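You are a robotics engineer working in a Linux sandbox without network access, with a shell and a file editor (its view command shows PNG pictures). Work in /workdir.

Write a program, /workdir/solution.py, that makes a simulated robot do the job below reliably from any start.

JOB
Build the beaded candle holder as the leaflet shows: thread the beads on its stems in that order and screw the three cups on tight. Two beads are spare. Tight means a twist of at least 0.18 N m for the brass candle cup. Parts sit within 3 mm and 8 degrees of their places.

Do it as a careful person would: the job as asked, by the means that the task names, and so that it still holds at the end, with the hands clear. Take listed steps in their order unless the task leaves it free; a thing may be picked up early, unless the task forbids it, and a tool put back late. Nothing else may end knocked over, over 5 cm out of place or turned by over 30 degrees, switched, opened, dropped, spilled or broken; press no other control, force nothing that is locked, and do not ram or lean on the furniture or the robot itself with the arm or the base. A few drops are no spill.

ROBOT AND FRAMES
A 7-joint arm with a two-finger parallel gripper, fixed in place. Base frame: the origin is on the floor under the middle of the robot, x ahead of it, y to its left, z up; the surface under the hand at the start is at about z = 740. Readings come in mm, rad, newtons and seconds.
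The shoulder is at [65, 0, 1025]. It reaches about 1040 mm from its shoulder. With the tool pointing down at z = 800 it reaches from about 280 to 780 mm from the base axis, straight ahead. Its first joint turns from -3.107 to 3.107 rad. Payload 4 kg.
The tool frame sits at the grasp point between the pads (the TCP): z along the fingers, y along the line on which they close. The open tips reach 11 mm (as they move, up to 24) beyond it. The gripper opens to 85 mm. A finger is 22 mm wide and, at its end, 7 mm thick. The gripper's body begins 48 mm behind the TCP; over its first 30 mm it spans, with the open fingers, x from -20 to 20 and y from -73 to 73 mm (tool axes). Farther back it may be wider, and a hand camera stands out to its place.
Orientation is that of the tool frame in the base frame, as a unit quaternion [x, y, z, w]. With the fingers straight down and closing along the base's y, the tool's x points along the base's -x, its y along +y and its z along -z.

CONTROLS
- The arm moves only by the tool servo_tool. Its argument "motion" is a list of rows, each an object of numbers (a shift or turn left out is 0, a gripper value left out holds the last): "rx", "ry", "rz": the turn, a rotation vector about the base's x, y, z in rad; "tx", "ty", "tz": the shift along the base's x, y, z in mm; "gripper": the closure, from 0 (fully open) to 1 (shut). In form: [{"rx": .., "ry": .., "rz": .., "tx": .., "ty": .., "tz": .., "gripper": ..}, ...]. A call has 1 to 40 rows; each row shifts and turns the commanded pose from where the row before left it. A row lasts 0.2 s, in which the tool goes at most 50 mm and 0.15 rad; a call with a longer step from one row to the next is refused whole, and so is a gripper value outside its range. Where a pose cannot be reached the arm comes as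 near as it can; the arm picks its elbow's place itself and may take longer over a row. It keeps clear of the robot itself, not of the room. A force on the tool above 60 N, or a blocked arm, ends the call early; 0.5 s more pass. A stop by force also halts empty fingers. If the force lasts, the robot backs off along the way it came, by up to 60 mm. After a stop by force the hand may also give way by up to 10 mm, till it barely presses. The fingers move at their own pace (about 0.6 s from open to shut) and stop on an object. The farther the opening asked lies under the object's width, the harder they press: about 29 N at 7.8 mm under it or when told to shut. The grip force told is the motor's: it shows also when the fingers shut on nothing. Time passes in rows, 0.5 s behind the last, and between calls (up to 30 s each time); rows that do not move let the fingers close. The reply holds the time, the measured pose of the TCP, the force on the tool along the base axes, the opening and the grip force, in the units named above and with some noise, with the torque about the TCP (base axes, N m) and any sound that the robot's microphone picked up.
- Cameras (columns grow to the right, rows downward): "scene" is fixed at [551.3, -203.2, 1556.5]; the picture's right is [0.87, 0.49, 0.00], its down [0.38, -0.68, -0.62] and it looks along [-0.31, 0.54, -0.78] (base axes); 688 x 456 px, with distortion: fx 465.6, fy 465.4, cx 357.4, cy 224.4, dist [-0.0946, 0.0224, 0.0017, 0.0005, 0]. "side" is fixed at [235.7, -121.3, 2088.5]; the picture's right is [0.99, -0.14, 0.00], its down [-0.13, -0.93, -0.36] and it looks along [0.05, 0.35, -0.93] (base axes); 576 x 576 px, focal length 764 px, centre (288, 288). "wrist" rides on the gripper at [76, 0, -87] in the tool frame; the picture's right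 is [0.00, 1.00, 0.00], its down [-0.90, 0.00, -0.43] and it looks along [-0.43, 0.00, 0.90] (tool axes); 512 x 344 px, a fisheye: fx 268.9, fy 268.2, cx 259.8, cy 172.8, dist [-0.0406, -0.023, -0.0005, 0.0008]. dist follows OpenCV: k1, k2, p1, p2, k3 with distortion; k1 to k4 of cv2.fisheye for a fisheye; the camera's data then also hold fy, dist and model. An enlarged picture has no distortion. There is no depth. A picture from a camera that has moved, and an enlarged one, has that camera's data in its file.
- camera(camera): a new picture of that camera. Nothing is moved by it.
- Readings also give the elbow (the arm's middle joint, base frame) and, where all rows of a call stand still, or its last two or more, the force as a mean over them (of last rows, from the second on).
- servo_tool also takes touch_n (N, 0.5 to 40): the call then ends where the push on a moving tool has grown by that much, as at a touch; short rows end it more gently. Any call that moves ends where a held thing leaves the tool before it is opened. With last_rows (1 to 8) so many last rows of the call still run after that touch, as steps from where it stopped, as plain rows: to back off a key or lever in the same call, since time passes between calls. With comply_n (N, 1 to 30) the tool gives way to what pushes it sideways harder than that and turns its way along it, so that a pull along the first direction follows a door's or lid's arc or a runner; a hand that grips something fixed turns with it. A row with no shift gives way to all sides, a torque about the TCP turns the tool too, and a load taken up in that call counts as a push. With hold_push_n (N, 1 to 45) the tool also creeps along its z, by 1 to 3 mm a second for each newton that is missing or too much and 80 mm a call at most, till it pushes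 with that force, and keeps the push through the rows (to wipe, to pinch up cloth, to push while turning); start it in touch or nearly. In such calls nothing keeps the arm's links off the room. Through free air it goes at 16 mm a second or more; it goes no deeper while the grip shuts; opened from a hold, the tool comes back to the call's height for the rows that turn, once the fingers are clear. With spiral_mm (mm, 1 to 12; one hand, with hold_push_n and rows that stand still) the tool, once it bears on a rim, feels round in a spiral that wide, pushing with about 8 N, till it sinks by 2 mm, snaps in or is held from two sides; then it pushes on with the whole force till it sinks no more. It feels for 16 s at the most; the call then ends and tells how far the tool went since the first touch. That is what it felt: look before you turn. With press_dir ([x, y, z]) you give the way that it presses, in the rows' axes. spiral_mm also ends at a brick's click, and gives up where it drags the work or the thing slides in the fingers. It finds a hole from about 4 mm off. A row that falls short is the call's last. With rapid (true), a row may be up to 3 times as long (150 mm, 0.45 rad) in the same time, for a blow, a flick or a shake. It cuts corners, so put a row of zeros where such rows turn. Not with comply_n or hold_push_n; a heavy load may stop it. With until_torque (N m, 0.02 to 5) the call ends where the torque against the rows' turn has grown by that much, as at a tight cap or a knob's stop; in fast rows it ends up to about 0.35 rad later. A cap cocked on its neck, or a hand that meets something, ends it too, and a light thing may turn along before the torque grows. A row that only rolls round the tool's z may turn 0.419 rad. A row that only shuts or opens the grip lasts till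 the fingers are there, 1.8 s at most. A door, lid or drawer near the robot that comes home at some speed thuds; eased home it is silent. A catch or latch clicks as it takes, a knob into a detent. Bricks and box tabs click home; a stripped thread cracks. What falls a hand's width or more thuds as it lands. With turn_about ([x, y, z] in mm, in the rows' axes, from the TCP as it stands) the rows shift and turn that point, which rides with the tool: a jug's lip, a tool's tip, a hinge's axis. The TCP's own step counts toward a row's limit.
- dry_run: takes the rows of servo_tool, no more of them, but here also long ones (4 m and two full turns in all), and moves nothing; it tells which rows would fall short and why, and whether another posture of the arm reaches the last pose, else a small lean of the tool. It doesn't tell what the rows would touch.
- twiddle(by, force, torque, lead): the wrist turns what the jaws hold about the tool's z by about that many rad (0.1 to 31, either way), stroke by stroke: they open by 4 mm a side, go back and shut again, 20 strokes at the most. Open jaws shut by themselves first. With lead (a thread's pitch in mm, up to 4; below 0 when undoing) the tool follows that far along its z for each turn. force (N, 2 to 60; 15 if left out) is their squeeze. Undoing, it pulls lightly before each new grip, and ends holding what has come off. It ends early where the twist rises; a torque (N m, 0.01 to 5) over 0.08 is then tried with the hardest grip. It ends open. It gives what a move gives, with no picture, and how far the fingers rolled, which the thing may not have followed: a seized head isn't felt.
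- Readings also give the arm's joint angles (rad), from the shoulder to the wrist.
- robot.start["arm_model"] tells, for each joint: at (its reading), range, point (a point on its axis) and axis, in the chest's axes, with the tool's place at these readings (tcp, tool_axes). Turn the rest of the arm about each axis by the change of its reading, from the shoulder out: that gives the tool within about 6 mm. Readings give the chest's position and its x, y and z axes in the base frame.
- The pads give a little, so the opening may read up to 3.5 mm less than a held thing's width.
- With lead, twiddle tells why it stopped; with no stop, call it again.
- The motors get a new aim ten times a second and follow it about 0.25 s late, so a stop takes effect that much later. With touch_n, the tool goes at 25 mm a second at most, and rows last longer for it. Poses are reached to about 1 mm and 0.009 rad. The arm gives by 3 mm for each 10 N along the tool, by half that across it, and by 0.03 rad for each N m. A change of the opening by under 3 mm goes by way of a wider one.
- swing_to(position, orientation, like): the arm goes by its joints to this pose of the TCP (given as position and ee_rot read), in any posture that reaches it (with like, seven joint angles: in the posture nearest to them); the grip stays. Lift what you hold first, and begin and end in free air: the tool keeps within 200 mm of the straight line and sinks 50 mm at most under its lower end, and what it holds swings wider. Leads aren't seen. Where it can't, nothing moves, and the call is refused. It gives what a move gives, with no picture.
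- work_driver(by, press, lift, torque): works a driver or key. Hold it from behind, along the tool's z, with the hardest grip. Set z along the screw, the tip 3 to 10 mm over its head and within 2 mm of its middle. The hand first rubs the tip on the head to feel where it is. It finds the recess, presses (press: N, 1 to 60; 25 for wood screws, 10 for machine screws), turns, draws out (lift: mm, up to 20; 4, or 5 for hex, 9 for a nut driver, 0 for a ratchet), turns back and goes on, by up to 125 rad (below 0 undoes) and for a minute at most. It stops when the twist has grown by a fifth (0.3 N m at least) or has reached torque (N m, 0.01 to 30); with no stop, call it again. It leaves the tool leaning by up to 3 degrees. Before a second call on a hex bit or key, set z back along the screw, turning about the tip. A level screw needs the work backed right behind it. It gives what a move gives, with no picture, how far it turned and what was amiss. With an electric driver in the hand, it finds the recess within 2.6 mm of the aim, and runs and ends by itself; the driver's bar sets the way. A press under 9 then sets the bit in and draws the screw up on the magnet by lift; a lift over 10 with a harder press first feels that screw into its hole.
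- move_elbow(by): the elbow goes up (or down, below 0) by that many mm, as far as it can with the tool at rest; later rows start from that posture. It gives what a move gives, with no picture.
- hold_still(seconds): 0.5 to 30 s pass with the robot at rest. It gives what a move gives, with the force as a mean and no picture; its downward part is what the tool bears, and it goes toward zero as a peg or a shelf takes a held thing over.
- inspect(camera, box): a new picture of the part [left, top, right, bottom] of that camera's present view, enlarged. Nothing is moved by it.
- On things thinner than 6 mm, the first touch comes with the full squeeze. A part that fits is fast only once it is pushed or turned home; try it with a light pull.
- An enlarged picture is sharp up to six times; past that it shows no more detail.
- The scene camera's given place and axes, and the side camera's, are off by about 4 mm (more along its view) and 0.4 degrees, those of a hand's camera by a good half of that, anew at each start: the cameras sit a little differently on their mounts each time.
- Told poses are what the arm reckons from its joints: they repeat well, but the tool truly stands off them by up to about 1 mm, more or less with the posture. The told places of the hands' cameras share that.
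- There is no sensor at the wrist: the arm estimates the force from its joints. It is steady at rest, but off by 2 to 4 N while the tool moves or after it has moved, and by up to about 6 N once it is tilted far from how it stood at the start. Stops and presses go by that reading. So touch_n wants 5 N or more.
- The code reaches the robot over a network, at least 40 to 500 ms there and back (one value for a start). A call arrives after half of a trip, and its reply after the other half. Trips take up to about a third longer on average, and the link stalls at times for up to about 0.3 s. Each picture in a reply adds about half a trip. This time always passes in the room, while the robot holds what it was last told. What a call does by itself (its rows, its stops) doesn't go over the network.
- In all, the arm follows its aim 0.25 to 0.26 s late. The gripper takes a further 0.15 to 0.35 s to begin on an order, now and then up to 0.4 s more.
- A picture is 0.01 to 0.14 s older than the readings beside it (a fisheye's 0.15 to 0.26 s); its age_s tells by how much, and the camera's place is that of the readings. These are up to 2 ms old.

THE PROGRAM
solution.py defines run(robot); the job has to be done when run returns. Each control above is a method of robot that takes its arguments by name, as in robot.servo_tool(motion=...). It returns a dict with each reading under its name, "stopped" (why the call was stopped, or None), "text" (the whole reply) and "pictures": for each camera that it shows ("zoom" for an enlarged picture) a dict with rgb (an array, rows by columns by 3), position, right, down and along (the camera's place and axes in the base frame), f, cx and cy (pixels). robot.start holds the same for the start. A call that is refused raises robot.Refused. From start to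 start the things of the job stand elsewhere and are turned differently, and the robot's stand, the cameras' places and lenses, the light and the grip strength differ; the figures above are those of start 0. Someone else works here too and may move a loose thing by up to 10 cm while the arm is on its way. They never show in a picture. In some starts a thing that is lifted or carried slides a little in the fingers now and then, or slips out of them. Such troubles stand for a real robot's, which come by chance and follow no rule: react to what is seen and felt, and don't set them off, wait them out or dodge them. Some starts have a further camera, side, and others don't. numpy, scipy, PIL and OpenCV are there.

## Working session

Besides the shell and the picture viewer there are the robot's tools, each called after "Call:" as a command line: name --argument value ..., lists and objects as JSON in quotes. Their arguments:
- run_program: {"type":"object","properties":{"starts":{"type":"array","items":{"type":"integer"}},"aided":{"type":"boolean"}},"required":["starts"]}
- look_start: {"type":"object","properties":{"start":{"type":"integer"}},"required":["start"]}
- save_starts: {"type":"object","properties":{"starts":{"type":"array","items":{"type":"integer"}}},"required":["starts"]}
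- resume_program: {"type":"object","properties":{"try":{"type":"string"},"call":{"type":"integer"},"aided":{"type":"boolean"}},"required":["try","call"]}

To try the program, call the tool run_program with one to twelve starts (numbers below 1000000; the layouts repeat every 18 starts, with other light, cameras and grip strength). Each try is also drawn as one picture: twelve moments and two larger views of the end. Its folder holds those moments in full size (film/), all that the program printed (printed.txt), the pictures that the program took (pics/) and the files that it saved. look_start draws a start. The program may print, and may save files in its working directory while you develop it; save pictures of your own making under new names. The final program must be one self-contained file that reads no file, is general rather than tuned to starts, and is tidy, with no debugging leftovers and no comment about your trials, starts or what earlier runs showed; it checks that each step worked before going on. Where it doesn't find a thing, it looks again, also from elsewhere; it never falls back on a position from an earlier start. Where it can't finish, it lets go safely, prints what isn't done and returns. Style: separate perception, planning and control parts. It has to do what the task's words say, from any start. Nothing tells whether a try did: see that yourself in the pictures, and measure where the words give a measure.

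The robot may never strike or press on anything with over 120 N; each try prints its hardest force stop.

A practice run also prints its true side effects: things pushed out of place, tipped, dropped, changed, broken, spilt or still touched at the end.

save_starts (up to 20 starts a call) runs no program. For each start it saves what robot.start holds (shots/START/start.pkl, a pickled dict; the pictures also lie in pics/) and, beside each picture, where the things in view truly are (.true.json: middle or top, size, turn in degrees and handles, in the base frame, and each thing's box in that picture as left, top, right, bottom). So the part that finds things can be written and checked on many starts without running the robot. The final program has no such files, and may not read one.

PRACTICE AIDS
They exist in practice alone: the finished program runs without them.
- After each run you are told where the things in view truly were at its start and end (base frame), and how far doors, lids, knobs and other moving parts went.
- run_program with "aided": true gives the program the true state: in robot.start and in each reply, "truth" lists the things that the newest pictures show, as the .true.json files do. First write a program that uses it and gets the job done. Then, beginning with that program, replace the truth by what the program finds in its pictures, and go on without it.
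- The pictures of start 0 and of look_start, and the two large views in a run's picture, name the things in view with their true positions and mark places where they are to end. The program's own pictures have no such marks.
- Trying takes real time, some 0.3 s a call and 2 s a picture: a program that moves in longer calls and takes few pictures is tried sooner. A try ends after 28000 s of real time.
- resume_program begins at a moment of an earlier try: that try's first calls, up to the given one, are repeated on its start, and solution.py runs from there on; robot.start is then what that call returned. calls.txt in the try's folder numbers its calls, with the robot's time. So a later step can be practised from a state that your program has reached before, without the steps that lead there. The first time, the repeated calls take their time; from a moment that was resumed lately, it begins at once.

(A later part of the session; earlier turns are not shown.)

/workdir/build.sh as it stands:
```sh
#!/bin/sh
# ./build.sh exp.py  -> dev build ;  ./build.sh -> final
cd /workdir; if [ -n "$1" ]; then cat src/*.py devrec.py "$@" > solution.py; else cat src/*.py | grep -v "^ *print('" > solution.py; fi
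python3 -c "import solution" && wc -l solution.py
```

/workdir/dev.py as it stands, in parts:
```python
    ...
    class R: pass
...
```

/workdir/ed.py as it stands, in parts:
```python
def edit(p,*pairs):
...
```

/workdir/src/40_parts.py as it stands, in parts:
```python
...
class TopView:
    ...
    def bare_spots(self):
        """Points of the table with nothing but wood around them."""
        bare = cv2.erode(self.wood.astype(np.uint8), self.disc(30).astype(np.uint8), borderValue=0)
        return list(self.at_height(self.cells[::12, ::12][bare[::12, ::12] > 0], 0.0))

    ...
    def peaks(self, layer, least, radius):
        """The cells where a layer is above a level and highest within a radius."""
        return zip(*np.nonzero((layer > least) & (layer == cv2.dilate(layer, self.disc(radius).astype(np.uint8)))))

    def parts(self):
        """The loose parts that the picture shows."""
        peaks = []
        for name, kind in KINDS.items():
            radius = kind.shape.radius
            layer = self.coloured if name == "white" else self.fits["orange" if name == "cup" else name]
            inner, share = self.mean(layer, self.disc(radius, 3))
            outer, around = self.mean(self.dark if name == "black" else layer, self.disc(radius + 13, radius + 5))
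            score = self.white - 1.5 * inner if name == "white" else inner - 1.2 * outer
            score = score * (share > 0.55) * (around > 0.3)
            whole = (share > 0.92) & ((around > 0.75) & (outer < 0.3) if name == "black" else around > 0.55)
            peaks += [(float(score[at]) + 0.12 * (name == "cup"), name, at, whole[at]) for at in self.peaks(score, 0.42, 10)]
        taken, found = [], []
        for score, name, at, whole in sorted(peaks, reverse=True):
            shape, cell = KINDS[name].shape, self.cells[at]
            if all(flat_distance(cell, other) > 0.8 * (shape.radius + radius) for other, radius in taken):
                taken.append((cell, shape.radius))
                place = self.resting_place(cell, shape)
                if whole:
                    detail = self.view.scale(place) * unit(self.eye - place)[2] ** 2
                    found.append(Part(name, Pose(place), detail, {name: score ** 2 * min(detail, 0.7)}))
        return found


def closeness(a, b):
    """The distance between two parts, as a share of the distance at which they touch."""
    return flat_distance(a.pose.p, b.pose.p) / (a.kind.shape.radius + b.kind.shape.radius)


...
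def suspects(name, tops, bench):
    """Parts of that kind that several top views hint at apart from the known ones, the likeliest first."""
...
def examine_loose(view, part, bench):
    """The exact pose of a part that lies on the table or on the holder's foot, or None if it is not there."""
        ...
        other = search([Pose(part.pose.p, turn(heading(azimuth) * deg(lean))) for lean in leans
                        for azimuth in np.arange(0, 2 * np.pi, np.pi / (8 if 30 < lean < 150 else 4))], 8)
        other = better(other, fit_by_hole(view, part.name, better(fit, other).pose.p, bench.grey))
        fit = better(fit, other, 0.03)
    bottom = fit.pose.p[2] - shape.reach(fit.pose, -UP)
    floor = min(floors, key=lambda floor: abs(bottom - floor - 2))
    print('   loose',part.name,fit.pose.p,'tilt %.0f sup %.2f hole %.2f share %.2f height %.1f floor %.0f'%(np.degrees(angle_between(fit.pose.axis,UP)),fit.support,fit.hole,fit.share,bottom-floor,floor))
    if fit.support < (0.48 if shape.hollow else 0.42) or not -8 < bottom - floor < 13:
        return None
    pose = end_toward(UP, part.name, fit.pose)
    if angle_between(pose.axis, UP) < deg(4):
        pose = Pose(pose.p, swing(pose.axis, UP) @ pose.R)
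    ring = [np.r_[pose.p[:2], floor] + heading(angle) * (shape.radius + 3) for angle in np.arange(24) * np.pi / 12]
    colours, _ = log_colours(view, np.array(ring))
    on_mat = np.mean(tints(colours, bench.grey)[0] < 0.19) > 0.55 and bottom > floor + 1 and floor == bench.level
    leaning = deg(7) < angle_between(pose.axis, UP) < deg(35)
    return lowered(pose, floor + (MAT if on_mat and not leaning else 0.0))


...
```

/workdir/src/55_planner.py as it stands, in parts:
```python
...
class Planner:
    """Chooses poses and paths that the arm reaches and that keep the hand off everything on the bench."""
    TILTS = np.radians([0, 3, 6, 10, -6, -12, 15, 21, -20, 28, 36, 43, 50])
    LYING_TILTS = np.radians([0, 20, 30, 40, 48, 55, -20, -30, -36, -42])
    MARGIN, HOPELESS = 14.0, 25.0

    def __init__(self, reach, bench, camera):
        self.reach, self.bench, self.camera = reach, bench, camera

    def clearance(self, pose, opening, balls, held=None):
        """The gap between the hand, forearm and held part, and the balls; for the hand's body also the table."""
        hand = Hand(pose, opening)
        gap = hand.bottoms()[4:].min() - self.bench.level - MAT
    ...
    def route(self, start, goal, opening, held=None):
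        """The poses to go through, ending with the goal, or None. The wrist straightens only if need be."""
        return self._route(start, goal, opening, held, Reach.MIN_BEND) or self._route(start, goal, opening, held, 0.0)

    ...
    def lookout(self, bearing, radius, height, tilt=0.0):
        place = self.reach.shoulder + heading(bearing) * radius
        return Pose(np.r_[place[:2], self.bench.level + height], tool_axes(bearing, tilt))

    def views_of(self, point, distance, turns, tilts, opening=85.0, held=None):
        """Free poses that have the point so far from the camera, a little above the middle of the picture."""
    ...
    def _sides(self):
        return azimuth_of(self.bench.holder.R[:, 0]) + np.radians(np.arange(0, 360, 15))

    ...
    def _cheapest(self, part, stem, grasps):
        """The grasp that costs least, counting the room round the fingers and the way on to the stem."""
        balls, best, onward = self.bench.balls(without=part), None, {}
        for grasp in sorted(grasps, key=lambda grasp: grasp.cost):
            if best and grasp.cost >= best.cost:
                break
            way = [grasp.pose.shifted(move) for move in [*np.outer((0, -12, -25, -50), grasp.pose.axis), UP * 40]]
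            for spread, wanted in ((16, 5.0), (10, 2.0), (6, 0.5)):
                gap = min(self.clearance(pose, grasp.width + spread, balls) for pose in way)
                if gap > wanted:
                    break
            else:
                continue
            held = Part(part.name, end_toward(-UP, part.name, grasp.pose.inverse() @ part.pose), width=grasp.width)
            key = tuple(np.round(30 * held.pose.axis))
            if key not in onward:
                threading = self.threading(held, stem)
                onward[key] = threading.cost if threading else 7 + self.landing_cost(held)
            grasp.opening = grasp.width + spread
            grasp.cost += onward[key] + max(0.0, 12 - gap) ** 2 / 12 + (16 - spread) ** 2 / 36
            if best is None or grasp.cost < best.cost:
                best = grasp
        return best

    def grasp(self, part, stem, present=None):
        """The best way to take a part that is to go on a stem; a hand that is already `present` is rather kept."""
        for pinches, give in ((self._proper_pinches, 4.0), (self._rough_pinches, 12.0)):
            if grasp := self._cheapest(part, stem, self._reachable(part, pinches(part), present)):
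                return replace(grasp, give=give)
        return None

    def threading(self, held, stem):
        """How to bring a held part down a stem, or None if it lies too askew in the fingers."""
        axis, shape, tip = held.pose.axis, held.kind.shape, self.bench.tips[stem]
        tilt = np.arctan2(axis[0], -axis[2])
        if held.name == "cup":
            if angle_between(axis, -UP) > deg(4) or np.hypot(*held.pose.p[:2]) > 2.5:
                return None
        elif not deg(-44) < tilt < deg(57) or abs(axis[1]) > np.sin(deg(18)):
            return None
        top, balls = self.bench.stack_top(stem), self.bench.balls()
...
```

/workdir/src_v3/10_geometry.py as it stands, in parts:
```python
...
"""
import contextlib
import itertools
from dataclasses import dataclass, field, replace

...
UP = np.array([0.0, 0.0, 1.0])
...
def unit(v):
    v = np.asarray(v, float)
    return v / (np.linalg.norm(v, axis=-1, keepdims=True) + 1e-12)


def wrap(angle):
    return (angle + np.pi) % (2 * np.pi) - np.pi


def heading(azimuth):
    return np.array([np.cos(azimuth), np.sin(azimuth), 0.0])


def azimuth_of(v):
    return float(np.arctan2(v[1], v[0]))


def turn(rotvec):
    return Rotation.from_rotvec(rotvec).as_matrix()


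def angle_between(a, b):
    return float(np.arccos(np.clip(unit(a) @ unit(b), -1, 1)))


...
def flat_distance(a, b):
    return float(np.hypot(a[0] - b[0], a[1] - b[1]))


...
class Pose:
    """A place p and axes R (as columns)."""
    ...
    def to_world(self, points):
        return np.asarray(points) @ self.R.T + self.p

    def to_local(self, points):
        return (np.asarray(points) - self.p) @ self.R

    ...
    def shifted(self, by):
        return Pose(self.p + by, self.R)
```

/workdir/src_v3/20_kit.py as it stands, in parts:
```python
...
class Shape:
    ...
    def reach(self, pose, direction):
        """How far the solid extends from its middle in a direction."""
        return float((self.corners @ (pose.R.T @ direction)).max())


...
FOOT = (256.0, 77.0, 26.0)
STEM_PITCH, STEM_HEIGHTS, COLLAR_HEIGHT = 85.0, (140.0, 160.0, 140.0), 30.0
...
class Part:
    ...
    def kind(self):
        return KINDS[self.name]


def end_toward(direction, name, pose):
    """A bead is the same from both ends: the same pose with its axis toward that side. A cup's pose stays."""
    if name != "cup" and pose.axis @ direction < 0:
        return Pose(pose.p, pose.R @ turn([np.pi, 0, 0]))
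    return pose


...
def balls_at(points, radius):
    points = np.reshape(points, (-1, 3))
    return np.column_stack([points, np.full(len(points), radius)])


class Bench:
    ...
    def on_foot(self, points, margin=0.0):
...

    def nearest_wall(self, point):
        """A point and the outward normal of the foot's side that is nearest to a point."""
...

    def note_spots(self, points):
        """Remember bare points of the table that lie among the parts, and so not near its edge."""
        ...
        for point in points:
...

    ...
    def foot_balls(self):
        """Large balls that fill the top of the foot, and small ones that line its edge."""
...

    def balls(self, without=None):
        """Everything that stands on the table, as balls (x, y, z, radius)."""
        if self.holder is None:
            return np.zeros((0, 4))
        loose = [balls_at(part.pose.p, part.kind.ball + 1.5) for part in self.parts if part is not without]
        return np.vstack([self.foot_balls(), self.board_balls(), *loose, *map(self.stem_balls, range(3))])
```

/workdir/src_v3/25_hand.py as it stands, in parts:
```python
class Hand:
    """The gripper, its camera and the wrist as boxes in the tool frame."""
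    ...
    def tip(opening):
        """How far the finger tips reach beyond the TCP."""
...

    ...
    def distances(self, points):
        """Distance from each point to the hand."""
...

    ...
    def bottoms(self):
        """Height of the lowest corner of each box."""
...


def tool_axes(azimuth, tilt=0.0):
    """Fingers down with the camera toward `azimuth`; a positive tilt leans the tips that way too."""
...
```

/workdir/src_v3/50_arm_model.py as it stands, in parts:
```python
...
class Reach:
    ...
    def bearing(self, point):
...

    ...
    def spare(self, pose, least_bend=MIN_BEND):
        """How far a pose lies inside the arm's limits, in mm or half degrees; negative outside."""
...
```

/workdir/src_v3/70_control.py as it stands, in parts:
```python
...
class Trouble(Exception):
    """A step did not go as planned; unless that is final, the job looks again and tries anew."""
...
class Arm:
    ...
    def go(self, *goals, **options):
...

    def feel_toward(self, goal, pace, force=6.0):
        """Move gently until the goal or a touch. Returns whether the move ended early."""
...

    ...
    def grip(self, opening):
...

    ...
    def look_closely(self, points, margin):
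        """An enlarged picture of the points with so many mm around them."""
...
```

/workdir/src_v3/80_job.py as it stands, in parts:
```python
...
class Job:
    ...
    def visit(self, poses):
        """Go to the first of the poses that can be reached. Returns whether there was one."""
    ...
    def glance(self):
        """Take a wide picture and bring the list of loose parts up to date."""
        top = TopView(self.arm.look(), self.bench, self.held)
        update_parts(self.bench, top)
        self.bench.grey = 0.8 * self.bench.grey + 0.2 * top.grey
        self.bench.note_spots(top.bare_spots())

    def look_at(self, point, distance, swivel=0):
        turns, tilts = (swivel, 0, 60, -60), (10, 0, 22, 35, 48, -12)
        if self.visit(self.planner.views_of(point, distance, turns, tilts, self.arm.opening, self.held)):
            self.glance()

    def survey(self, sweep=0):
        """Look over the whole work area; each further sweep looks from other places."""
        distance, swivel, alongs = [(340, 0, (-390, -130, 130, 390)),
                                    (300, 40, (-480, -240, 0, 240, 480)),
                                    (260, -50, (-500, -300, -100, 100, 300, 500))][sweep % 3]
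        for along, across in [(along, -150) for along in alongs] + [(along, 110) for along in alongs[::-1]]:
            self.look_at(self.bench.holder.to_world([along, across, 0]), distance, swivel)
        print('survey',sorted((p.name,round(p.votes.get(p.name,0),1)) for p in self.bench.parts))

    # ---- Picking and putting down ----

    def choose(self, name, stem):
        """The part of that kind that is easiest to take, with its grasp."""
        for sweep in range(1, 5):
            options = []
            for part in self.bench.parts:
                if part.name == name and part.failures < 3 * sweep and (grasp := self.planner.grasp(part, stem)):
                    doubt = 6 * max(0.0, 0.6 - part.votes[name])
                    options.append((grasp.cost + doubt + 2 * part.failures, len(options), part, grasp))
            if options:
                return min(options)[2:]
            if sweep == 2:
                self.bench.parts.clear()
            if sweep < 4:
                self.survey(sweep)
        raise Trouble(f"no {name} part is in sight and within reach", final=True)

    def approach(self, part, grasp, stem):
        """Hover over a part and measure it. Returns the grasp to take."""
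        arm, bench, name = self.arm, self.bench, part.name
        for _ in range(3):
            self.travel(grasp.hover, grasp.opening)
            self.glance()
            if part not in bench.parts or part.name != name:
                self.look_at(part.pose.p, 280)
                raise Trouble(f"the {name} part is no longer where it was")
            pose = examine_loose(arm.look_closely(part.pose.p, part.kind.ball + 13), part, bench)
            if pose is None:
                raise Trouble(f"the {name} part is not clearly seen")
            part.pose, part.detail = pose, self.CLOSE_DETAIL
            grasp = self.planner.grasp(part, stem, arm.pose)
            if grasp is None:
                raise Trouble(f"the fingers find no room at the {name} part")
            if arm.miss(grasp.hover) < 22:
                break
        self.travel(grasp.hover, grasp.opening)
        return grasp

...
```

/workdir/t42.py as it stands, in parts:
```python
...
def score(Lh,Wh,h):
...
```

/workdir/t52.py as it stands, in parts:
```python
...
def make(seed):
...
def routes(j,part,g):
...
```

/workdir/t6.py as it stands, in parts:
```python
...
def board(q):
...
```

```bash
cd /workdir && python3 - <<'E'
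from ed import edit
edit('src/10_geometry.py',("import contextlib\n","import contextlib\nimport copy\n"))
edit('src/20_kit.py',
(("    def balls(self, without=None):","        return np.vstack([self.foot_balls()"),'''    def without(self, part):
        """The same bench less one loose part."""
        bench = copy.copy(self)
        bench.parts = [other for other in self.parts if other is not part]
        return bench

    def balls(self):
        """Everything that stands on the table, as balls (x, y, z, radius)."""
        if self.holder is None:
            return np.zeros((0, 4))
        loose = [balls_at(part.pose.p, part.kind.ball + 1.5) for part in self.parts]
'''))
edit('src/40_parts.py',
("""        return None
    pose = end_toward(UP, part.name, fit.pose)
""","""        return None
    if any(flat_distance(tip, fit.pose.p) < 12 for tip in bench.tips):
        return None
    pose = end_toward(UP, part.name, fit.pose)
"""),
("""            peaks += [(float(score[at]) + 0.12 * (name == "cup"), name, at, whole[at]) for at in self.peaks(score, 0.42, 10)]
""","""            bonus = 0.12 * (name == "cup")
            peaks += [(float(score[at]) + bonus, name, at, whole[at]) for at in self.peaks(score, 0.42, 10)]
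"""))
edit('src/55_planner.py',
("self.bench.balls(without=part)","self.bench.without(part).balls()"),
("""    def threading(self, held, stem):
""",'''    def _slid(self, part, move):
        """A part as it lies after a push, or None if it would meet something or end on the edge of the foot."""
        bench, place, radius = self.bench, part.pose.p, part.kind.shape.radius
        others = np.array(bench.tips + [other.pose.p for other in bench.parts])
        gaps = np.linalg.norm((place + np.linspace(0, 1, 9)[:, None, None] * move - others)[..., :2], axis=-1)
        if (gaps < np.minimum(gaps[0] - 1, radius + 22)).any():
            return None
        if not bench.on_foot(place):
            if bench.on_foot(place + move, radius + 5) and unit(move) @ bench.nearest_wall(place)[1] < -0.1:
                return None
        elif not bench.on_foot(place + move, -6):
            if bench.on_foot(place + move, radius):
                return None
            move = move - UP * FOOT[2]
        return replace(part, pose=part.pose.shifted(move), failures=0)

    def _stroke(self, part, move):
        """The poses between which the shut fingers push a part by a move, or None."""
        corners, balls = part.pose.to_world(part.kind.shape.corners), self.bench.balls()
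        way, on_table = unit(move), not self.bench.on_foot(part.pose.p)
        for (tilt, lean), side in itertools.product(self.PUSH_LEANS, np.radians([0, 180, 90, -90])):
            axes = tool_axes(azimuth_of(way) + side, tilt) @ turn([lean, 0, 0])
            start = Pose(part.pose.p - Hand.tip(0.0) * axes[:, 2], axes)
            start = start.shifted(UP * (corners[:, 2].min() + 3 - Hand(start, 0.0).bottoms()[:2].min()))
            while Hand(start, 0.0).distances(corners).min() < 4:
                start = start.shifted(-2 * way)
            poses = [start.shifted(-back * start.axis) for back in (50, 25, 12)]
            poses += [start.shifted(share * (move + 4 * way)) for share in np.linspace(0, 1, 6)]
            in_wall = on_table and self.bench.on_foot(start.to_world(UP * Hand.tip(0.0)), 11)
            if not in_wall and all(self.reach.spare(p) > 3 and self.clearance(p, 0.0, balls) > 2 for p in poses):
                return start, poses[-1]
        return None

    def pushes(self, part, stem):
        """Strokes of the shut fingers that bring a part to where it can be taken, the shortest first."""
        rest = Planner(self.reach, self.bench.without(part), self.camera)
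        ways = sorted(map(heading, self._sides()[::3]), key=lambda way: way @ self.bench.holder.R[:, 1])
        for length, way in itertools.product((18, 30, 45, 60, 80), ways):
            moved = rest._slid(part, length * way)
            if moved and (stroke := rest._stroke(part, length * way)) and rest.grasp(moved, stem):
                yield stroke

    def threading(self, held, stem):
'''),
("""    MARGIN, HOPELESS""","""    PUSH_LEANS = np.radians(sorted(itertools.product((0, 20, 35, 50, -20, -35), (0, 20, -20, 38, -38)),
                                   key=np.linalg.norm))
    MARGIN, HOPELESS"""))
E
cat > t55.py <<'E'
import t52
from t52 import *
def one(seed):
    j,part,stem,lean,onfoot=make(seed); t=time.time(); P=j.planner; look=P.lookout(P.reach.bearing(part.pose.p),480,300); res=None
    for k,(a,b) in zip(range(3),P.pushes(part,stem)):
        if P.route(look,a.shifted(-50*a.axis),0.0): res=(k,j.bench.holder.R.T@(b.p-a.p),round(np.degrees(angle_between(a.axis,-UP)))); break
    return seed,part.name,lean,onfoot,j.bench.holder.to_local(part.pose.p)[:2].round(),res and (res[0],res[1][:2].round(),res[2]),round(time.time()-t,1)
S=[389,344,303,136,139,156,161,52,163,183,307,1,39,51,66,72,20,25,70,235,140,180,15,80,105,160,5,220,340,120,275,315,33,18,214,269,13,69,124,146,287,398,167,22,26,377,96,224,16,64,83,177,347,393,8,44,193,217,308,373,41,379,301,387,394,112,203,223,254,98]
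if __name__=='__main__':
    with mp.Pool(2) as p: R=p.map(one,S,1)
    for r in R: print(*r)
    print(sum(r[5] is not None for r in R),len(R))
E
time python3 t55.py
```

```text
Traceback (most recent call last):
  File "/workdir/t55.py", line 1, in <module>
    import t52
  File "/workdir/t52.py", line 6, in <module>
    order=[(s[k],k) for s in STEPS for k in (0,2,1) if s[k]]
                             ^^^^^
NameError: name 'STEPS' is not defined

real	0m0.625s
user	0m0.715s
sys	0m0.091s
```

```bash
cd /workdir && sed -i "1,2d" t55.py && sed -i "1i exec(open('t52.py').read().split('def one')[0])" t55.py && time python3 t55.py
```

```text
389 black 0 True [ 52. -16.] (0, array([-22.,   0.]), 60) 2.8
344 black 90 False [-98.  52.] None 18.5
303 blue 0 False [-77.  54.] None 32.3
136 blue 0 True [-31.   7.] None 16.2
139 blue 0 True [-57.  29.] None 17.0
156 blue 0 True [46. -5.] None 13.9
161 blue 0 True [42. 16.] None 16.7
52 blue 90 False [-82.  53.] (0, array([-49.,  -0.]), 28) 12.6
163 blue 90 False [-142.    1.] (0, array([ -0., -22.]), 40) 1.1
183 blue 90 False [-143.   46.] (0, array([ 0., 49.]), 53) 22.2
307 blue 90 False [-137.   57.] (0, array([-16., -16.]), 20) 0.5
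1 blue 90 True [-31.   8.] None 12.9
39 blue 90 True [-40.  18.] None 16.2
51 blue 90 True [-49.  11.] (0, array([-0., 22.]), 38) 4.6
66 blue 90 True [42. -5.] None 9.0
72 blue 90 True [-52.  31.] (0, array([22.,  0.]), 28) 4.4
20 cup 0 True [40.  9.] None 9.3
25 cup 0 True [-123.   30.] (0, array([35., 35.]), 20) 5.4
70 cup 0 True [47. 15.] None 2.7
235 cup 0 True [-48.  20.] None 6.5
140 cup 52 False [-0. 61.] None 31.6
180 cup 52 False [69. 62.] (0, array([-34.,   0.]), 38) 7.5
15 cup 52 True [41. 20.] None 6.5
80 cup 52 True [28. 27.] None 12.9
105 cup 52 True [-41. -25.] None 9.0
160 cup 52 True [49. 23.] None 6.6
5 cup 112 False [-78.  65.] (0, array([22.,  0.]), 42) 1.4
220 cup 112 False [-105.   64.] (0, array([22.,  0.]), 40) 2.3
340 cup 112 False [27. 62.] None 31.2
120 cup 112 True [-47.   3.] None 8.7
275 cup 112 True [-30.  21.] None 9.0
315 cup 112 True [-125.   26.] (0, array([ 0., 49.]), 35) 6.3
33 orange 0 False [93. 52.] (0, array([34., -0.]), 28) 4.9
18 orange 0 True [22. 25.] None 2.9
214 orange 0 True [58. 10.] (0, array([-0., 22.]), 50) 3.9
269 orange 0 True [-49.  -8.] None 6.6
13 orange 90 False [-21.  54.] None 9.3
69 orange 90 False [-70.  54.] None 5.0
124 orange 90 False [60. 52.] None 4.9
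146 orange 90 True [-50.  21.] None 2.5
287 orange 90 True [-90.  29.] None 3.8
398 orange 90 True [19. 24.] None 3.0
167 red 0 False [-117.   50.] None 36.5
22 red 0 True [52. -7.] None 23.2
26 red 0 True [16. 23.] None 22.0
377 red 0 True [77. 29.] None 19.8
96 red 90 False [-91.  54.] (0, array([34., -0.]), 28) 5.4
224 red 90 False [-133.   50.] None 35.0
16 red 90 True [-52.  21.] None 19.7
64 red 90 True [19. 33.] None 21.0
83 teal 0 False [-86.  66.] None 26.7
177 teal 0 False [13. 55.] None 27.6
347 teal 0 False [-106.   69.] (0, array([-22.,   0.]), 20) 1.8
393 teal 0 False [-128.   55.] None 31.6
8 teal 0 True [-37. -11.] None 12.7
44 teal 0 True [-55.  30.] None 14.4
193 teal 90 False [-143.   13.] (0, array([ -0., -49.]), 53) 13.8
217 teal 90 False [115.  54.] None 31.6
308 teal 90 False [93. 53.] None 32.2
373 teal 90 False [-138.   34.] None 36.7
41 teal 90 True [-51.   2.] None 15.8
379 teal 90 True [-9. 35.] None 17.3
301 white 0 False [ 88. -54.] (0, array([22.,  0.]), 28) 2.6
387 white 0 False [-39.  65.] (0, array([22., -0.]), 20) 0.7
394 white 0 False [-67. -55.] (0, array([22., -0.]), 20) 2.8
112 white 0 True [-33. -17.] (0, array([ -0., -49.]), 38) 3.9
203 white 0 True [ 40. -10.] None 7.3
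223 white 0 True [-35.  25.] None 7.0
254 white 0 True [ 50. -21.] None 5.9
98 white 90 True [57. 11.] None 7.3
21 70
real	7m26.541s
user	14m42.676s
sys	0m0.153s
```

```bash
cd /workdir && cat > t56.py <<'E'
exec(open('t52.py').read().split('def one')[0])
for seed in map(int,sys.argv[1:]):
    j,part,stem,lean,onfoot=make(seed); P=j.planner; b=j.bench
    rest=Planner(P.reach,b.without(part),P.camera)
    print(seed,part.name,b.holder.to_local(part.pose.p).round(),'radius',round(P.reach.radius(part.pose.p)),'holder y vs bearing',round(np.degrees(wrap(azimuth_of(b.holder.R[:,1])-P.reach.bearing(part.pose.p)))),'board',b.holder.to_local(b.board.p).round(),[len(s) for s in b.stacks])
    for k,way in enumerate(map(heading,P._sides()[::3])):
        out=''
        for L in (18,30,45,60,80):
            m=rest._slid(part,L*way); s=m and rest._stroke(part,L*way); g=s and rest.grasp(m,stem)
            out+=' path' if not m else ' hand' if not s else ' grsp' if not g else '  OK '
        print('   ',k*45,out)
E
python3 t56.py 136 203 303 269 & python3 t56.py 177 20 13 > /tmp/b; wait; cat /tmp/b
```

```text
136 blue [-31.   7.  38.] radius 547 holder y vs bearing -19 board [-104.  170.    6.] [5, 5, 5]
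    0  path path path path path
    45  path path path path path
    90  hand path path hand hand
    135  hand hand path path hand
    180  hand path path path path
    225  hand hand path path path
    270  hand hand path hand hand
    315  path path path path path
203 white [ 40. -10.  31.] radius 588 holder y vs bearing -32 board [ 74. 178.   6.] [2, 1, 2]
    0  path path path path path
    45  path path path path path
    90  grsp grsp path path hand
    135  path path path path path
    180  path path path path path
    225  path path path path path
    270  hand path hand hand hand
    315  hand hand path path hand
303 blue [-77.  54.  12.] radius 707 holder y vs bearing -37 board [ 74. 178.   6.] [2, 2, 2]
    0  hand hand hand hand hand
    45  hand hand hand hand hand
    90  hand hand hand hand hand
    135  hand hand hand hand hand
    180  grsp grsp grsp hand hand
    225  path path path path path
    270  path path path path path
    315  path path path path path
269 orange [-49.  -8.  38.] radius 601 holder y vs bearing -19 board [-47. 187.   6.] [5, 4, 5]
    0  path path path path path
    45  grsp path path path path
    90  grsp hand path hand hand
    135  path path path path path
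    180  path path path path path
    225  path path path path path
    270  hand path hand hand hand
    315  hand hand path path hand
177 teal [13. 55.  8.] radius 694 holder y vs bearing -11 board [ 73. 172.   6.] [4, 3, 4]
    0  hand hand hand hand hand
    45  hand hand hand hand hand
    90  hand hand hand hand hand
    135  hand hand hand hand hand
    180  hand hand hand hand hand
    225  path path path path path
    270  path path path path path
    315  path path path path path
20 cup [40.  9. 45.] radius 557 holder y vs bearing -16 board [-48. 151.   6.] [6, 6, 6]
    0  path path path path path
    45  path path path path path
    90  grsp path path hand hand
    135  path path path path path
    180  path path path path path
    225  path path path path path
    270  hand hand path path hand
    315  path path path path path
13 orange [-21.  54.  13.] radius 675 holder y vs bearing -33 board [ 74. 178.   6.] [5, 4, 5]
    0  grsp grsp grsp grsp grsp
    45  hand hand hand hand hand
    90  hand hand hand hand hand
    135  hand hand hand hand hand
    180  grsp grsp grsp grsp grsp
    225  path path path path path
    270  path path path path path
    315  path path path path path
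```

```bash
cd /workdir && python3 - <<'E'
from ed import edit
edit('src/55_planner.py',
(("    def _slid(self, part, move):","    def threading(self, held, stem):"),'''    def _slides_freely(self, part, move):
        """Whether a part that is pushed by a move keeps off the stems, the other parts and the side of the foot."""
        bench, radius = self.bench.without(part), part.kind.shape.radius
        places = part.pose.p + np.outer(np.linspace(0, 1, 9), move)
        others = np.array(bench.tips + [other.pose.p for other in bench.parts])
        gaps = np.linalg.norm((places[:, None] - others)[..., :2], axis=-1)
        at_wall = not bench.on_foot(places[0]) and bench.on_foot(places[1:], radius).any()
        return ((gaps >= np.minimum(gaps[0] - 1, radius + 18)).all()
                and not (at_wall and unit(move) @ bench.nearest_wall(places[0])[1] < -0.1))

    def _strokes(self, part, way):
        """Poses of the shut fingers just behind a part that is to be pushed that way, the most upright first."""
        corners = part.pose.to_world(part.kind.shape.corners)
        for (tilt, lean), side in itertools.product(self.PUSH_LEANS, self._sides()[::2]):
            axes = tool_axes(side, tilt) @ turn([lean, 0, 0])
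            pose = Pose(part.pose.p - Hand.tip(0.0) * axes[:, 2], axes)
            if self.reach.spare(pose) > 3:
                pose = pose.shifted(UP * (corners[:, 2].min() + 3 - Hand(pose, 0.0).bottoms()[:2].min()))
                backs = np.arange(10.0, 60.0)
                gaps = Hand(pose, 0.0).distances((corners[::7] + backs[:, None, None] * way).reshape(-1, 3))
                pose = pose.shifted(-way * backs[np.argmax(gaps.reshape(len(backs), -1).min(1) > 4)])
                if self.bench.on_foot(part.pose.p) or not self.bench.on_foot(pose.to_world(UP * Hand.tip(0.0)), 12):
                    yield pose

    def pushes(self, part):
        """Strokes (from, to) of the shut fingers that bring a part away from the stems, the most useful first."""
        def room(point):
            x, y, _ = self.bench.holder.to_local(point)
            return np.hypot(max(abs(x) - STEM_PITCH, 0), y) + 0.3 * abs(x) - 0.3 * y

        balls, strokes = self.bench.without(part).balls(), {}
        moves = [(room(part.pose.p + length * heading(side)) - room(part.pose.p), length, side)
                 for length in (15, 28, 45, 65) for side in self._sides()[::2]]
        for gain, length, side in sorted(moves, reverse=True):
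            way = heading(side)
            if gain > 3 and self._slides_freely(part, length * way):
                if side not in strokes:
                    strokes[side] = list(self._strokes(part, way))
                for start in strokes[side]:
                    poses = [start.shifted(along * way) for along in np.linspace(length + 4, 0, 6)]
                    poses += [start.shifted(-back * start.axis) for back in (50, 25, 12)]
                    if all(self.reach.spare(p) > 3 and self.clearance(p, 0.0, balls) > 2 for p in poses):
                        yield start, poses[0]
                        break

'''),
("(0, 20, 35, 50, -20, -35), (0, 20, -20, 38, -38)","(0, 20, 35, 50, 62, -20, -35), (0, 25, -25, 45, -45)"))
E
cat > t55.py <<'E'
exec(open('t52.py').read().split('def one')[0])
def one(seed):
    j,part,stem,lean,onfoot=make(seed); t=time.time(); P=j.planner; b=j.bench; look=P.lookout(P.reach.bearing(part.pose.p),480,300); log=[]; p0=b.holder.to_local(part.pose.p)[:2].round(); ok=False
    for step in range(4):
        res=None
        for k,(a,c) in zip(range(3),P.pushes(part)):
            if P.route(look,a.shifted(-50*a.axis),0.0): res=(a,c); break
        if not res: break
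        mv=c.p-a.p; mv-=4*unit(mv); was=b.on_foot(part.pose.p); part.pose=part.pose.shifted(mv)
        if was and not b.on_foot(part.pose.p):
            w,n=b.nearest_wall(part.pose.p); part.pose=part.pose.shifted(-UP*26+n*max(0,part.kind.shape.radius+3-(part.pose.p-w)@n))
        log.append((*b.holder.to_local(part.pose.p)[:2].astype(int).tolist(),round(np.degrees(angle_between(a.axis,-UP)))))
        g=P.grasp(part,stem)
        if g and routes(j,part,g): ok=True; break
        b.parts=[part]
    return seed,part.name,lean,onfoot,p0,log,ok,round(time.time()-t,1)
S=[389,344,303,136,139,156,161,52,163,183,307,1,39,51,66,72,20,25,70,235,140,180,15,80,105,160,5,220,340,120,275,315,33,18,214,269,13,69,124,146,287,398,167,22,26,377,96,224,16,64,83,177,347,393,8,44,193,217,308,373,41,379,301,387,394,112,203,223,254,98]
if __name__=='__main__':
    with mp.Pool(2) as p: R=p.map(one,S[::2],1)
    for r in R: print(*r)
    print(sum(r[6] for r in R),len(R))
E
time python3 t55.py
```

```text
389 black 0 True [ 52. -16.] [(52, -80, 42)] True 0.8
303 blue 0 False [-77.  54.] [(-141, 53, 32)] True 3.2
139 blue 0 True [-57.  29.] [] False 7.5
161 blue 0 True [42. 16.] [(41, -28, 45)] True 7.5
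163 blue 90 False [-142.    1.] [(-141, -63, 25)] True 3.8
307 blue 90 False [-137.   57.] [(-159, 17, 42)] True 4.8
39 blue 90 True [-40.  18.] [(-39, -54, 45)] True 2.5
66 blue 90 True [42. -5.] [] False 10.9
20 cup 0 True [40.  9.] [(40, 36, 45)] False 11.3
70 cup 0 True [47. 15.] [(54, 28, 45), (15, 64, 20)] True 11.5
140 cup 52 False [-0. 61.] [(56, 93, 35)] True 3.4
15 cup 52 True [41. 20.] [] False 5.0
105 cup 52 True [-41. -25.] [(-40, -90, 35)] True 0.9
5 cup 112 False [-78.  65.] [(-142, 64, 20)] True 3.0
340 cup 112 False [27. 62.] [(83, 94, 32), (139, 127, 0)] True 4.4
275 cup 112 True [-30.  21.] [(-22, 33, 71), (33, 66, 20)] True 11.3
33 orange 0 False [93. 52.] [(157, 51, 20)] True 0.6
214 orange 0 True [58. 10.] [(25, -54, 45)] True 2.3
13 orange 90 False [-21.  54.] [(-85, 54, 25), (-150, 54, 42), (-183, -2, 32)] True 3.1
124 orange 90 False [60. 52.] [] False 1.0
287 orange 90 True [-90.  29.] [] False 2.4
167 red 0 False [-117.   50.] [] False 2.9
26 red 0 True [16. 23.] [] False 9.0
96 red 90 False [-91.  54.] [(-155, 53, 20)] True 2.9
16 red 90 True [-52.  21.] [(-59, 33, 45)] True 8.1
83 teal 0 False [-86.  66.] [(-150, 65, 32)] True 2.0
347 teal 0 False [-106.   69.] [(-118, 61, 25), (-133, 61, 32)] True 9.9
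8 teal 0 True [-37. -11.] [(-37, -75, 45)] True 1.8
193 teal 90 False [-143.   13.] [(-142, -52, 25)] True 4.0
308 teal 90 False [93. 53.] [] False 5.1
41 teal 90 True [-51.   2.] [(-51, 16, 42), (-58, 29, 45)] True 14.8
301 white 0 False [ 88. -54.] [(152, -54, 20)] True 3.0
394 white 0 False [-67. -55.] [(-131, -54, 20)] True 2.8
203 white 0 True [ 40. -10.] [(40, -75, 45)] True 1.1
254 white 0 True [ 50. -21.] [(50, -86, 42)] True 1.1
26 35
real	1m27.242s
user	2m49.741s
sys	0m0.126s
```

```bash
cd /workdir && python3 - <<'E'
from ed import edit
edit('src/80_job.py',
("""        self.bench.note_spots(top.bare_spots())
""","""        self.bench.note_spots(top.bare_spots())
        return top
"""),
(("    def look_at(self, point, distance, swivel=0):","    # ---- Picking and putting down"),'''    def look_at(self, point, distance, swivel=0):
        """Glance at a point from so far away. Returns the top view, or None if the hand can't get there."""
        turns, tilts = (swivel, 0, 60, -60), (10, 0, 22, 35, 48, -12)
        poses = self.planner.views_of(point, distance, turns, tilts, self.arm.opening, self.held)
        return self.glance() if self.visit(poses) else None

    def survey(self, sweep=0):
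        """Look over the whole work area; each further sweep looks from other places. Returns the top views."""
        distance, swivel, alongs = [(340, 0, (-390, -130, 130, 390)),
                                    (300, 40, (-480, -240, 0, 240, 480)),
                                    (260, -50, (-500, -300, -100, 100, 300, 500))][sweep % 3]
        places = [(along, -150) for along in alongs] + [(along, 110) for along in alongs[::-1]]
        if sweep:
            places += [(-130, -20), (-40, 20), (40, -20), (130, 20)]
        tops = [self.look_at(self.bench.holder.to_world([*place, 0]), distance, swivel) for place in places]
        print('survey',sorted((p.name,round(p.votes.get(p.name,0),1)) for p in self.bench.parts))
        return list(filter(None, tops))

    def measure_loose(self, part):
        """Bring a loose part's pose up to date from an enlarged picture. Returns whether it was clearly seen."""
        pose = examine_loose(self.arm.look_closely(part.pose.p, part.kind.ball + 13), part, self.bench)
        if pose is not None:
            part.pose, part.detail = pose, self.CLOSE_DETAIL
        return pose is not None

    def make_out(self, part):
        """Measure a loose part from one side after another. Returns whether it is there."""
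        for swivel, tilt in ((0, 5), (0, 38), (70, 20), (-70, 20)):
            poses = (pose for distance in (180, 240) for pose in
                     self.planner.views_of(part.pose.p, distance, (swivel,), (tilt, tilt + 12), self.arm.opening))
            if self.visit(poses) and self.measure_loose(part):
                return True
        return False

    def search(self, name, sweep):
        """Survey the table for a kind of part; if none shows plainly, look closely at what might be one."""
        tops = self.survey(sweep)
        if not any(part.name == name and part.votes[name] > 0.5 for part in self.bench.parts):
            for part in itertools.islice(suspects(name, tops, self.bench), 5):
                if self.make_out(part):
                    self.bench.parts = [other for other in self.bench.parts if closeness(other, part) > 0.8] + [part]
                    return

'''),
(("    def choose(self, name, stem):","    def approach("),'''    def push(self, part):
        """Push a part away from the stems with the shut fingers. Returns whether there was a way to."""
        arm = self.arm
        for start, end in itertools.islice(self.planner.pushes(part), 3):
            hover = start.shifted(-50 * start.axis)
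            arm.grip(0.0)
            if self.visit([hover]):
                print('   push',part.name,self.bench.holder.to_local(part.pose.p),self.bench.holder.R.T@(end.p-start.p),'tilt %.0f'%np.degrees(angle_between(start.axis,-UP)),'call',arm.robot.n)
                if not arm.feel_toward(start, 5.0):
                    arm.feel_toward(end, 3.0)
                    print('   pushed',arm.pose.p-end.p,arm.reply['stopped'])
                    part.pose = part.pose.shifted((arm.pose.p - start.p) * [1, 1, 0])
                    arm.go(start, pace=15)
                arm.go(hover, pace=15)
                part.detail, part.failures = 0.0, 0
                self.look_at(part.pose.p, 280)
                return True
        return False

    def dislodge(self, part, stem):
        """Measure a part that is hard to take, and push it if it stays so. Returns whether that promises to help."""
        if not self.make_out(part):
            self.bench.parts.remove(part)
            return False
        return part.failures < 3 and self.planner.grasp(part, stem) is not None or self.push(part)

    def choose(self, name, stem):
        """The part of that kind that is easiest to take, with its grasp."""
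        for sweep in range(1, 5):
            for _ in range(5):
                parts, options = [part for part in self.bench.parts if part.name == name], []
                for part in parts:
                    if part.failures < 3 * sweep and (grasp := self.planner.grasp(part, stem)):
                        doubt = 6 * max(0.0, 0.6 - part.votes[name])
                        options.append((grasp.cost + doubt + 2 * part.failures, len(options), part, grasp))
                if options:
                    return min(options)[2:]
                if not any(self.dislodge(part, stem) for part in parts):
                    break
            if sweep == 2:
                self.bench.parts.clear()
            if sweep < 4:
                self.search(name, sweep)
        raise Trouble(f"no {name} part is in sight and within reach", final=True)

'''),
("""            pose = examine_loose(arm.look_closely(part.pose.p, part.kind.ball + 13), part, bench)
            if pose is None:
                raise Trouble(f"the {name} part is not clearly seen")
            part.pose, part.detail = pose, self.CLOSE_DETAIL
""","""            if not self.measure_loose(part):
                raise Trouble(f"the {name} part is not clearly seen")
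"""))
E
./build.sh exp.py; cat mkstate.py; for s in 18 19 20 21 23 25; do echo $s; grep -n "DROP\|CANNOT" runs/048_start$s/printed.txt | tail -2; done; cat devrec.py
```

```text
2337 solution.py
# mkstate.py RUN CALL -> state.py (job state for resume_program)
import sys,pickle,base64,re,os,zlib
from dev import *; load()
run,n=sys.argv[1],int(sys.argv[2])
if os.path.exists(run+'/states.pkl'):
    S=pickle.load(open(run+'/states.pkl','rb')); start=S['start']; st=S[n]
else:
    start=pickle.load(open('shots/%s/start.pkl'%re.search(r'start(\d+)',run).group(1),'rb'))
    start={k:v for k,v in start.items() if k!='truth'}; start['pictures']={'wrist':start['pictures']['wrist']}
    st=[l for l in loadlog(run) if l['n']<=n][-1]['state']
if len(sys.argv)>3: exec(sys.argv[3])
start['pictures']['wrist']['rgb']=np.zeros_like(start['pictures']['wrist']['rgb'])
open('state.py','w').write('STATE=%r\n'%base64.b64encode(zlib.compress(pickle.dumps((start,st)))).decode())
print(st['stacks'],[p[0] for p in st['parts']],st['held'])
18
19
20
21
23
25

import sys, pickle, time, base64, zlib, traceback
STATE=None
class Rec:
    def __init__(s,robot):
        s._r=robot; s.start=robot.start; s.Refused=robot.Refused; s.log=[]; s.last=robot.start; s.tag=''; s.n=0; s.state=lambda:None; s.states={}
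    def __getattr__(s,k):
        f=getattr(s._r,k)
        def g(**a):
            s.states[s.n]=s.state()
            s.n+=1
            r=f(**a)
            if 'position' in r: s.last=r
            if r.get('stopped') or r.get('heard') or k=='twiddle': print(f'   [{s.n} {k} t={r["time"]}]',r.get('stopped'),'|',r.get('heard'),'|',r['position'],r['wrist_force'],r['opening'],r.get('fingers rolled',''))
            for c,p in r.get('pictures',{}).items():
                p=dict(p); p['rgb']=cv2.imencode('.jpg',np.ascontiguousarray(p['rgb'][...,::-1]),[1,95,cv2.IMWRITE_JPEG_SAMPLING_FACTOR,cv2.IMWRITE_JPEG_SAMPLING_FACTOR_444])[1].ravel()
                s.log.append(dict(pic=p,cam=c,tag=s.tag,n=s.n,truth=r.get('truth'),state=s.state(),reply={k:v for k,v in s.last.items() if k not in('pictures','truth','arm_model','text')}))
            return r
        return g
    def save(s):
        start={k:v for k,v in s.start.items() if k!='truth'}; start['pictures']={'wrist':start['pictures']['wrist']}
        s.states['start']=start; s.states[s.n]=s.state()
        pickle.dump(s.log,open('log.pkl','wb')); pickle.dump(s.states,open('states.pkl','wb')); sys.stdout.flush()
def dump(job):
    b=job.bench; P=lambda p:p and (p.p,p.R)
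    return dict(level=b.level,holder=P(b.holder),board=P(b.board),tips=list(b.tips),stacks=[list(x) for x in b.stacks],parts=[(p.name,P(p.pose),p.detail) for p in b.parts],cor=P(job.arm.correction),held=job.held and (job.held.name,P(job.held.pose)),grey=b.grey,spots=np.array(list(b.spots.values()),np.float32),tight=set(job.tight))
def devjob(robot):
    sys.stdout=open('log.txt','w',buffering=1); robot=Rec(robot); np.set_printoptions(precision=2,suppress=True,linewidth=200,floatmode='fixed')
    if STATE: robot.start,st=pickle.loads(zlib.decompress(base64.b64decode(STATE)))
    j=Job(robot); robot.state=lambda:dump(j)
    if STATE:
        b=j.bench; b.holder=Pose(*st['holder']); b.board=Pose(*st['board']); b.tips=list(st['tips']); b.stacks=tuple(st['stacks'])
        b.parts=[Part(n,Pose(*p),d,{n:1.}) for n,p,d in st['parts']]; j.arm.correction=Pose(*st['cor']); j.arm.unwound=j.calibrated=True
        b.grey=st.get('grey',GREY); b.spots={tuple(p[:2]//30):p.astype(float) for p in st.get('spots',[])}; j.tight=st.get('tight',set())
        j.held=st['held'] and Part(st['held'][0],Pose(*st['held'][1]),width=KINDS[st['held'][0]].width)
        j.arm.note(robot.hold_still(seconds=.5),steady=False)
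    return j,robot
```

```bash
cd /workdir && python3 - <<'E'
from ed import edit
edit('src/80_job.py',("""                if self.make_out(part):
                    self.bench.parts = [other""","""                if self.make_out(part):
                    part.votes[name] = 1.0
                    self.bench.parts = [other"""))
E
./build.sh exp4.py; cat drops.py
```

```text
2348 solution.py
import sys,re
for r in sys.argv[1:]:
    L=[l.rstrip() for l in open(r+'/log.txt')]; print('=====',r); on=False; out=[]
    for l in L:
        if l.startswith('== DROP'): on=True
        elif l.startswith('=='): on=False
        if not on and not l.startswith(('CANNOT','Trace')) and 'TROUBLE' not in l: continue
        if l.startswith(('sight','   agree','   elbow','   stack','   tip','   inserted','LEFT','   held','   untwist')) or 'thud' in l or 'changed by as much' in l or 'dropped' in l: continue
        out.append('survey' if l.startswith('survey') else re.sub(r'\s+',' ',l)[:125])
    s=''
    for o in out: s+=(' / ' if o=='survey' or not o.startswith(('== ',' loose')) else '\n')+o
    print(s)
```

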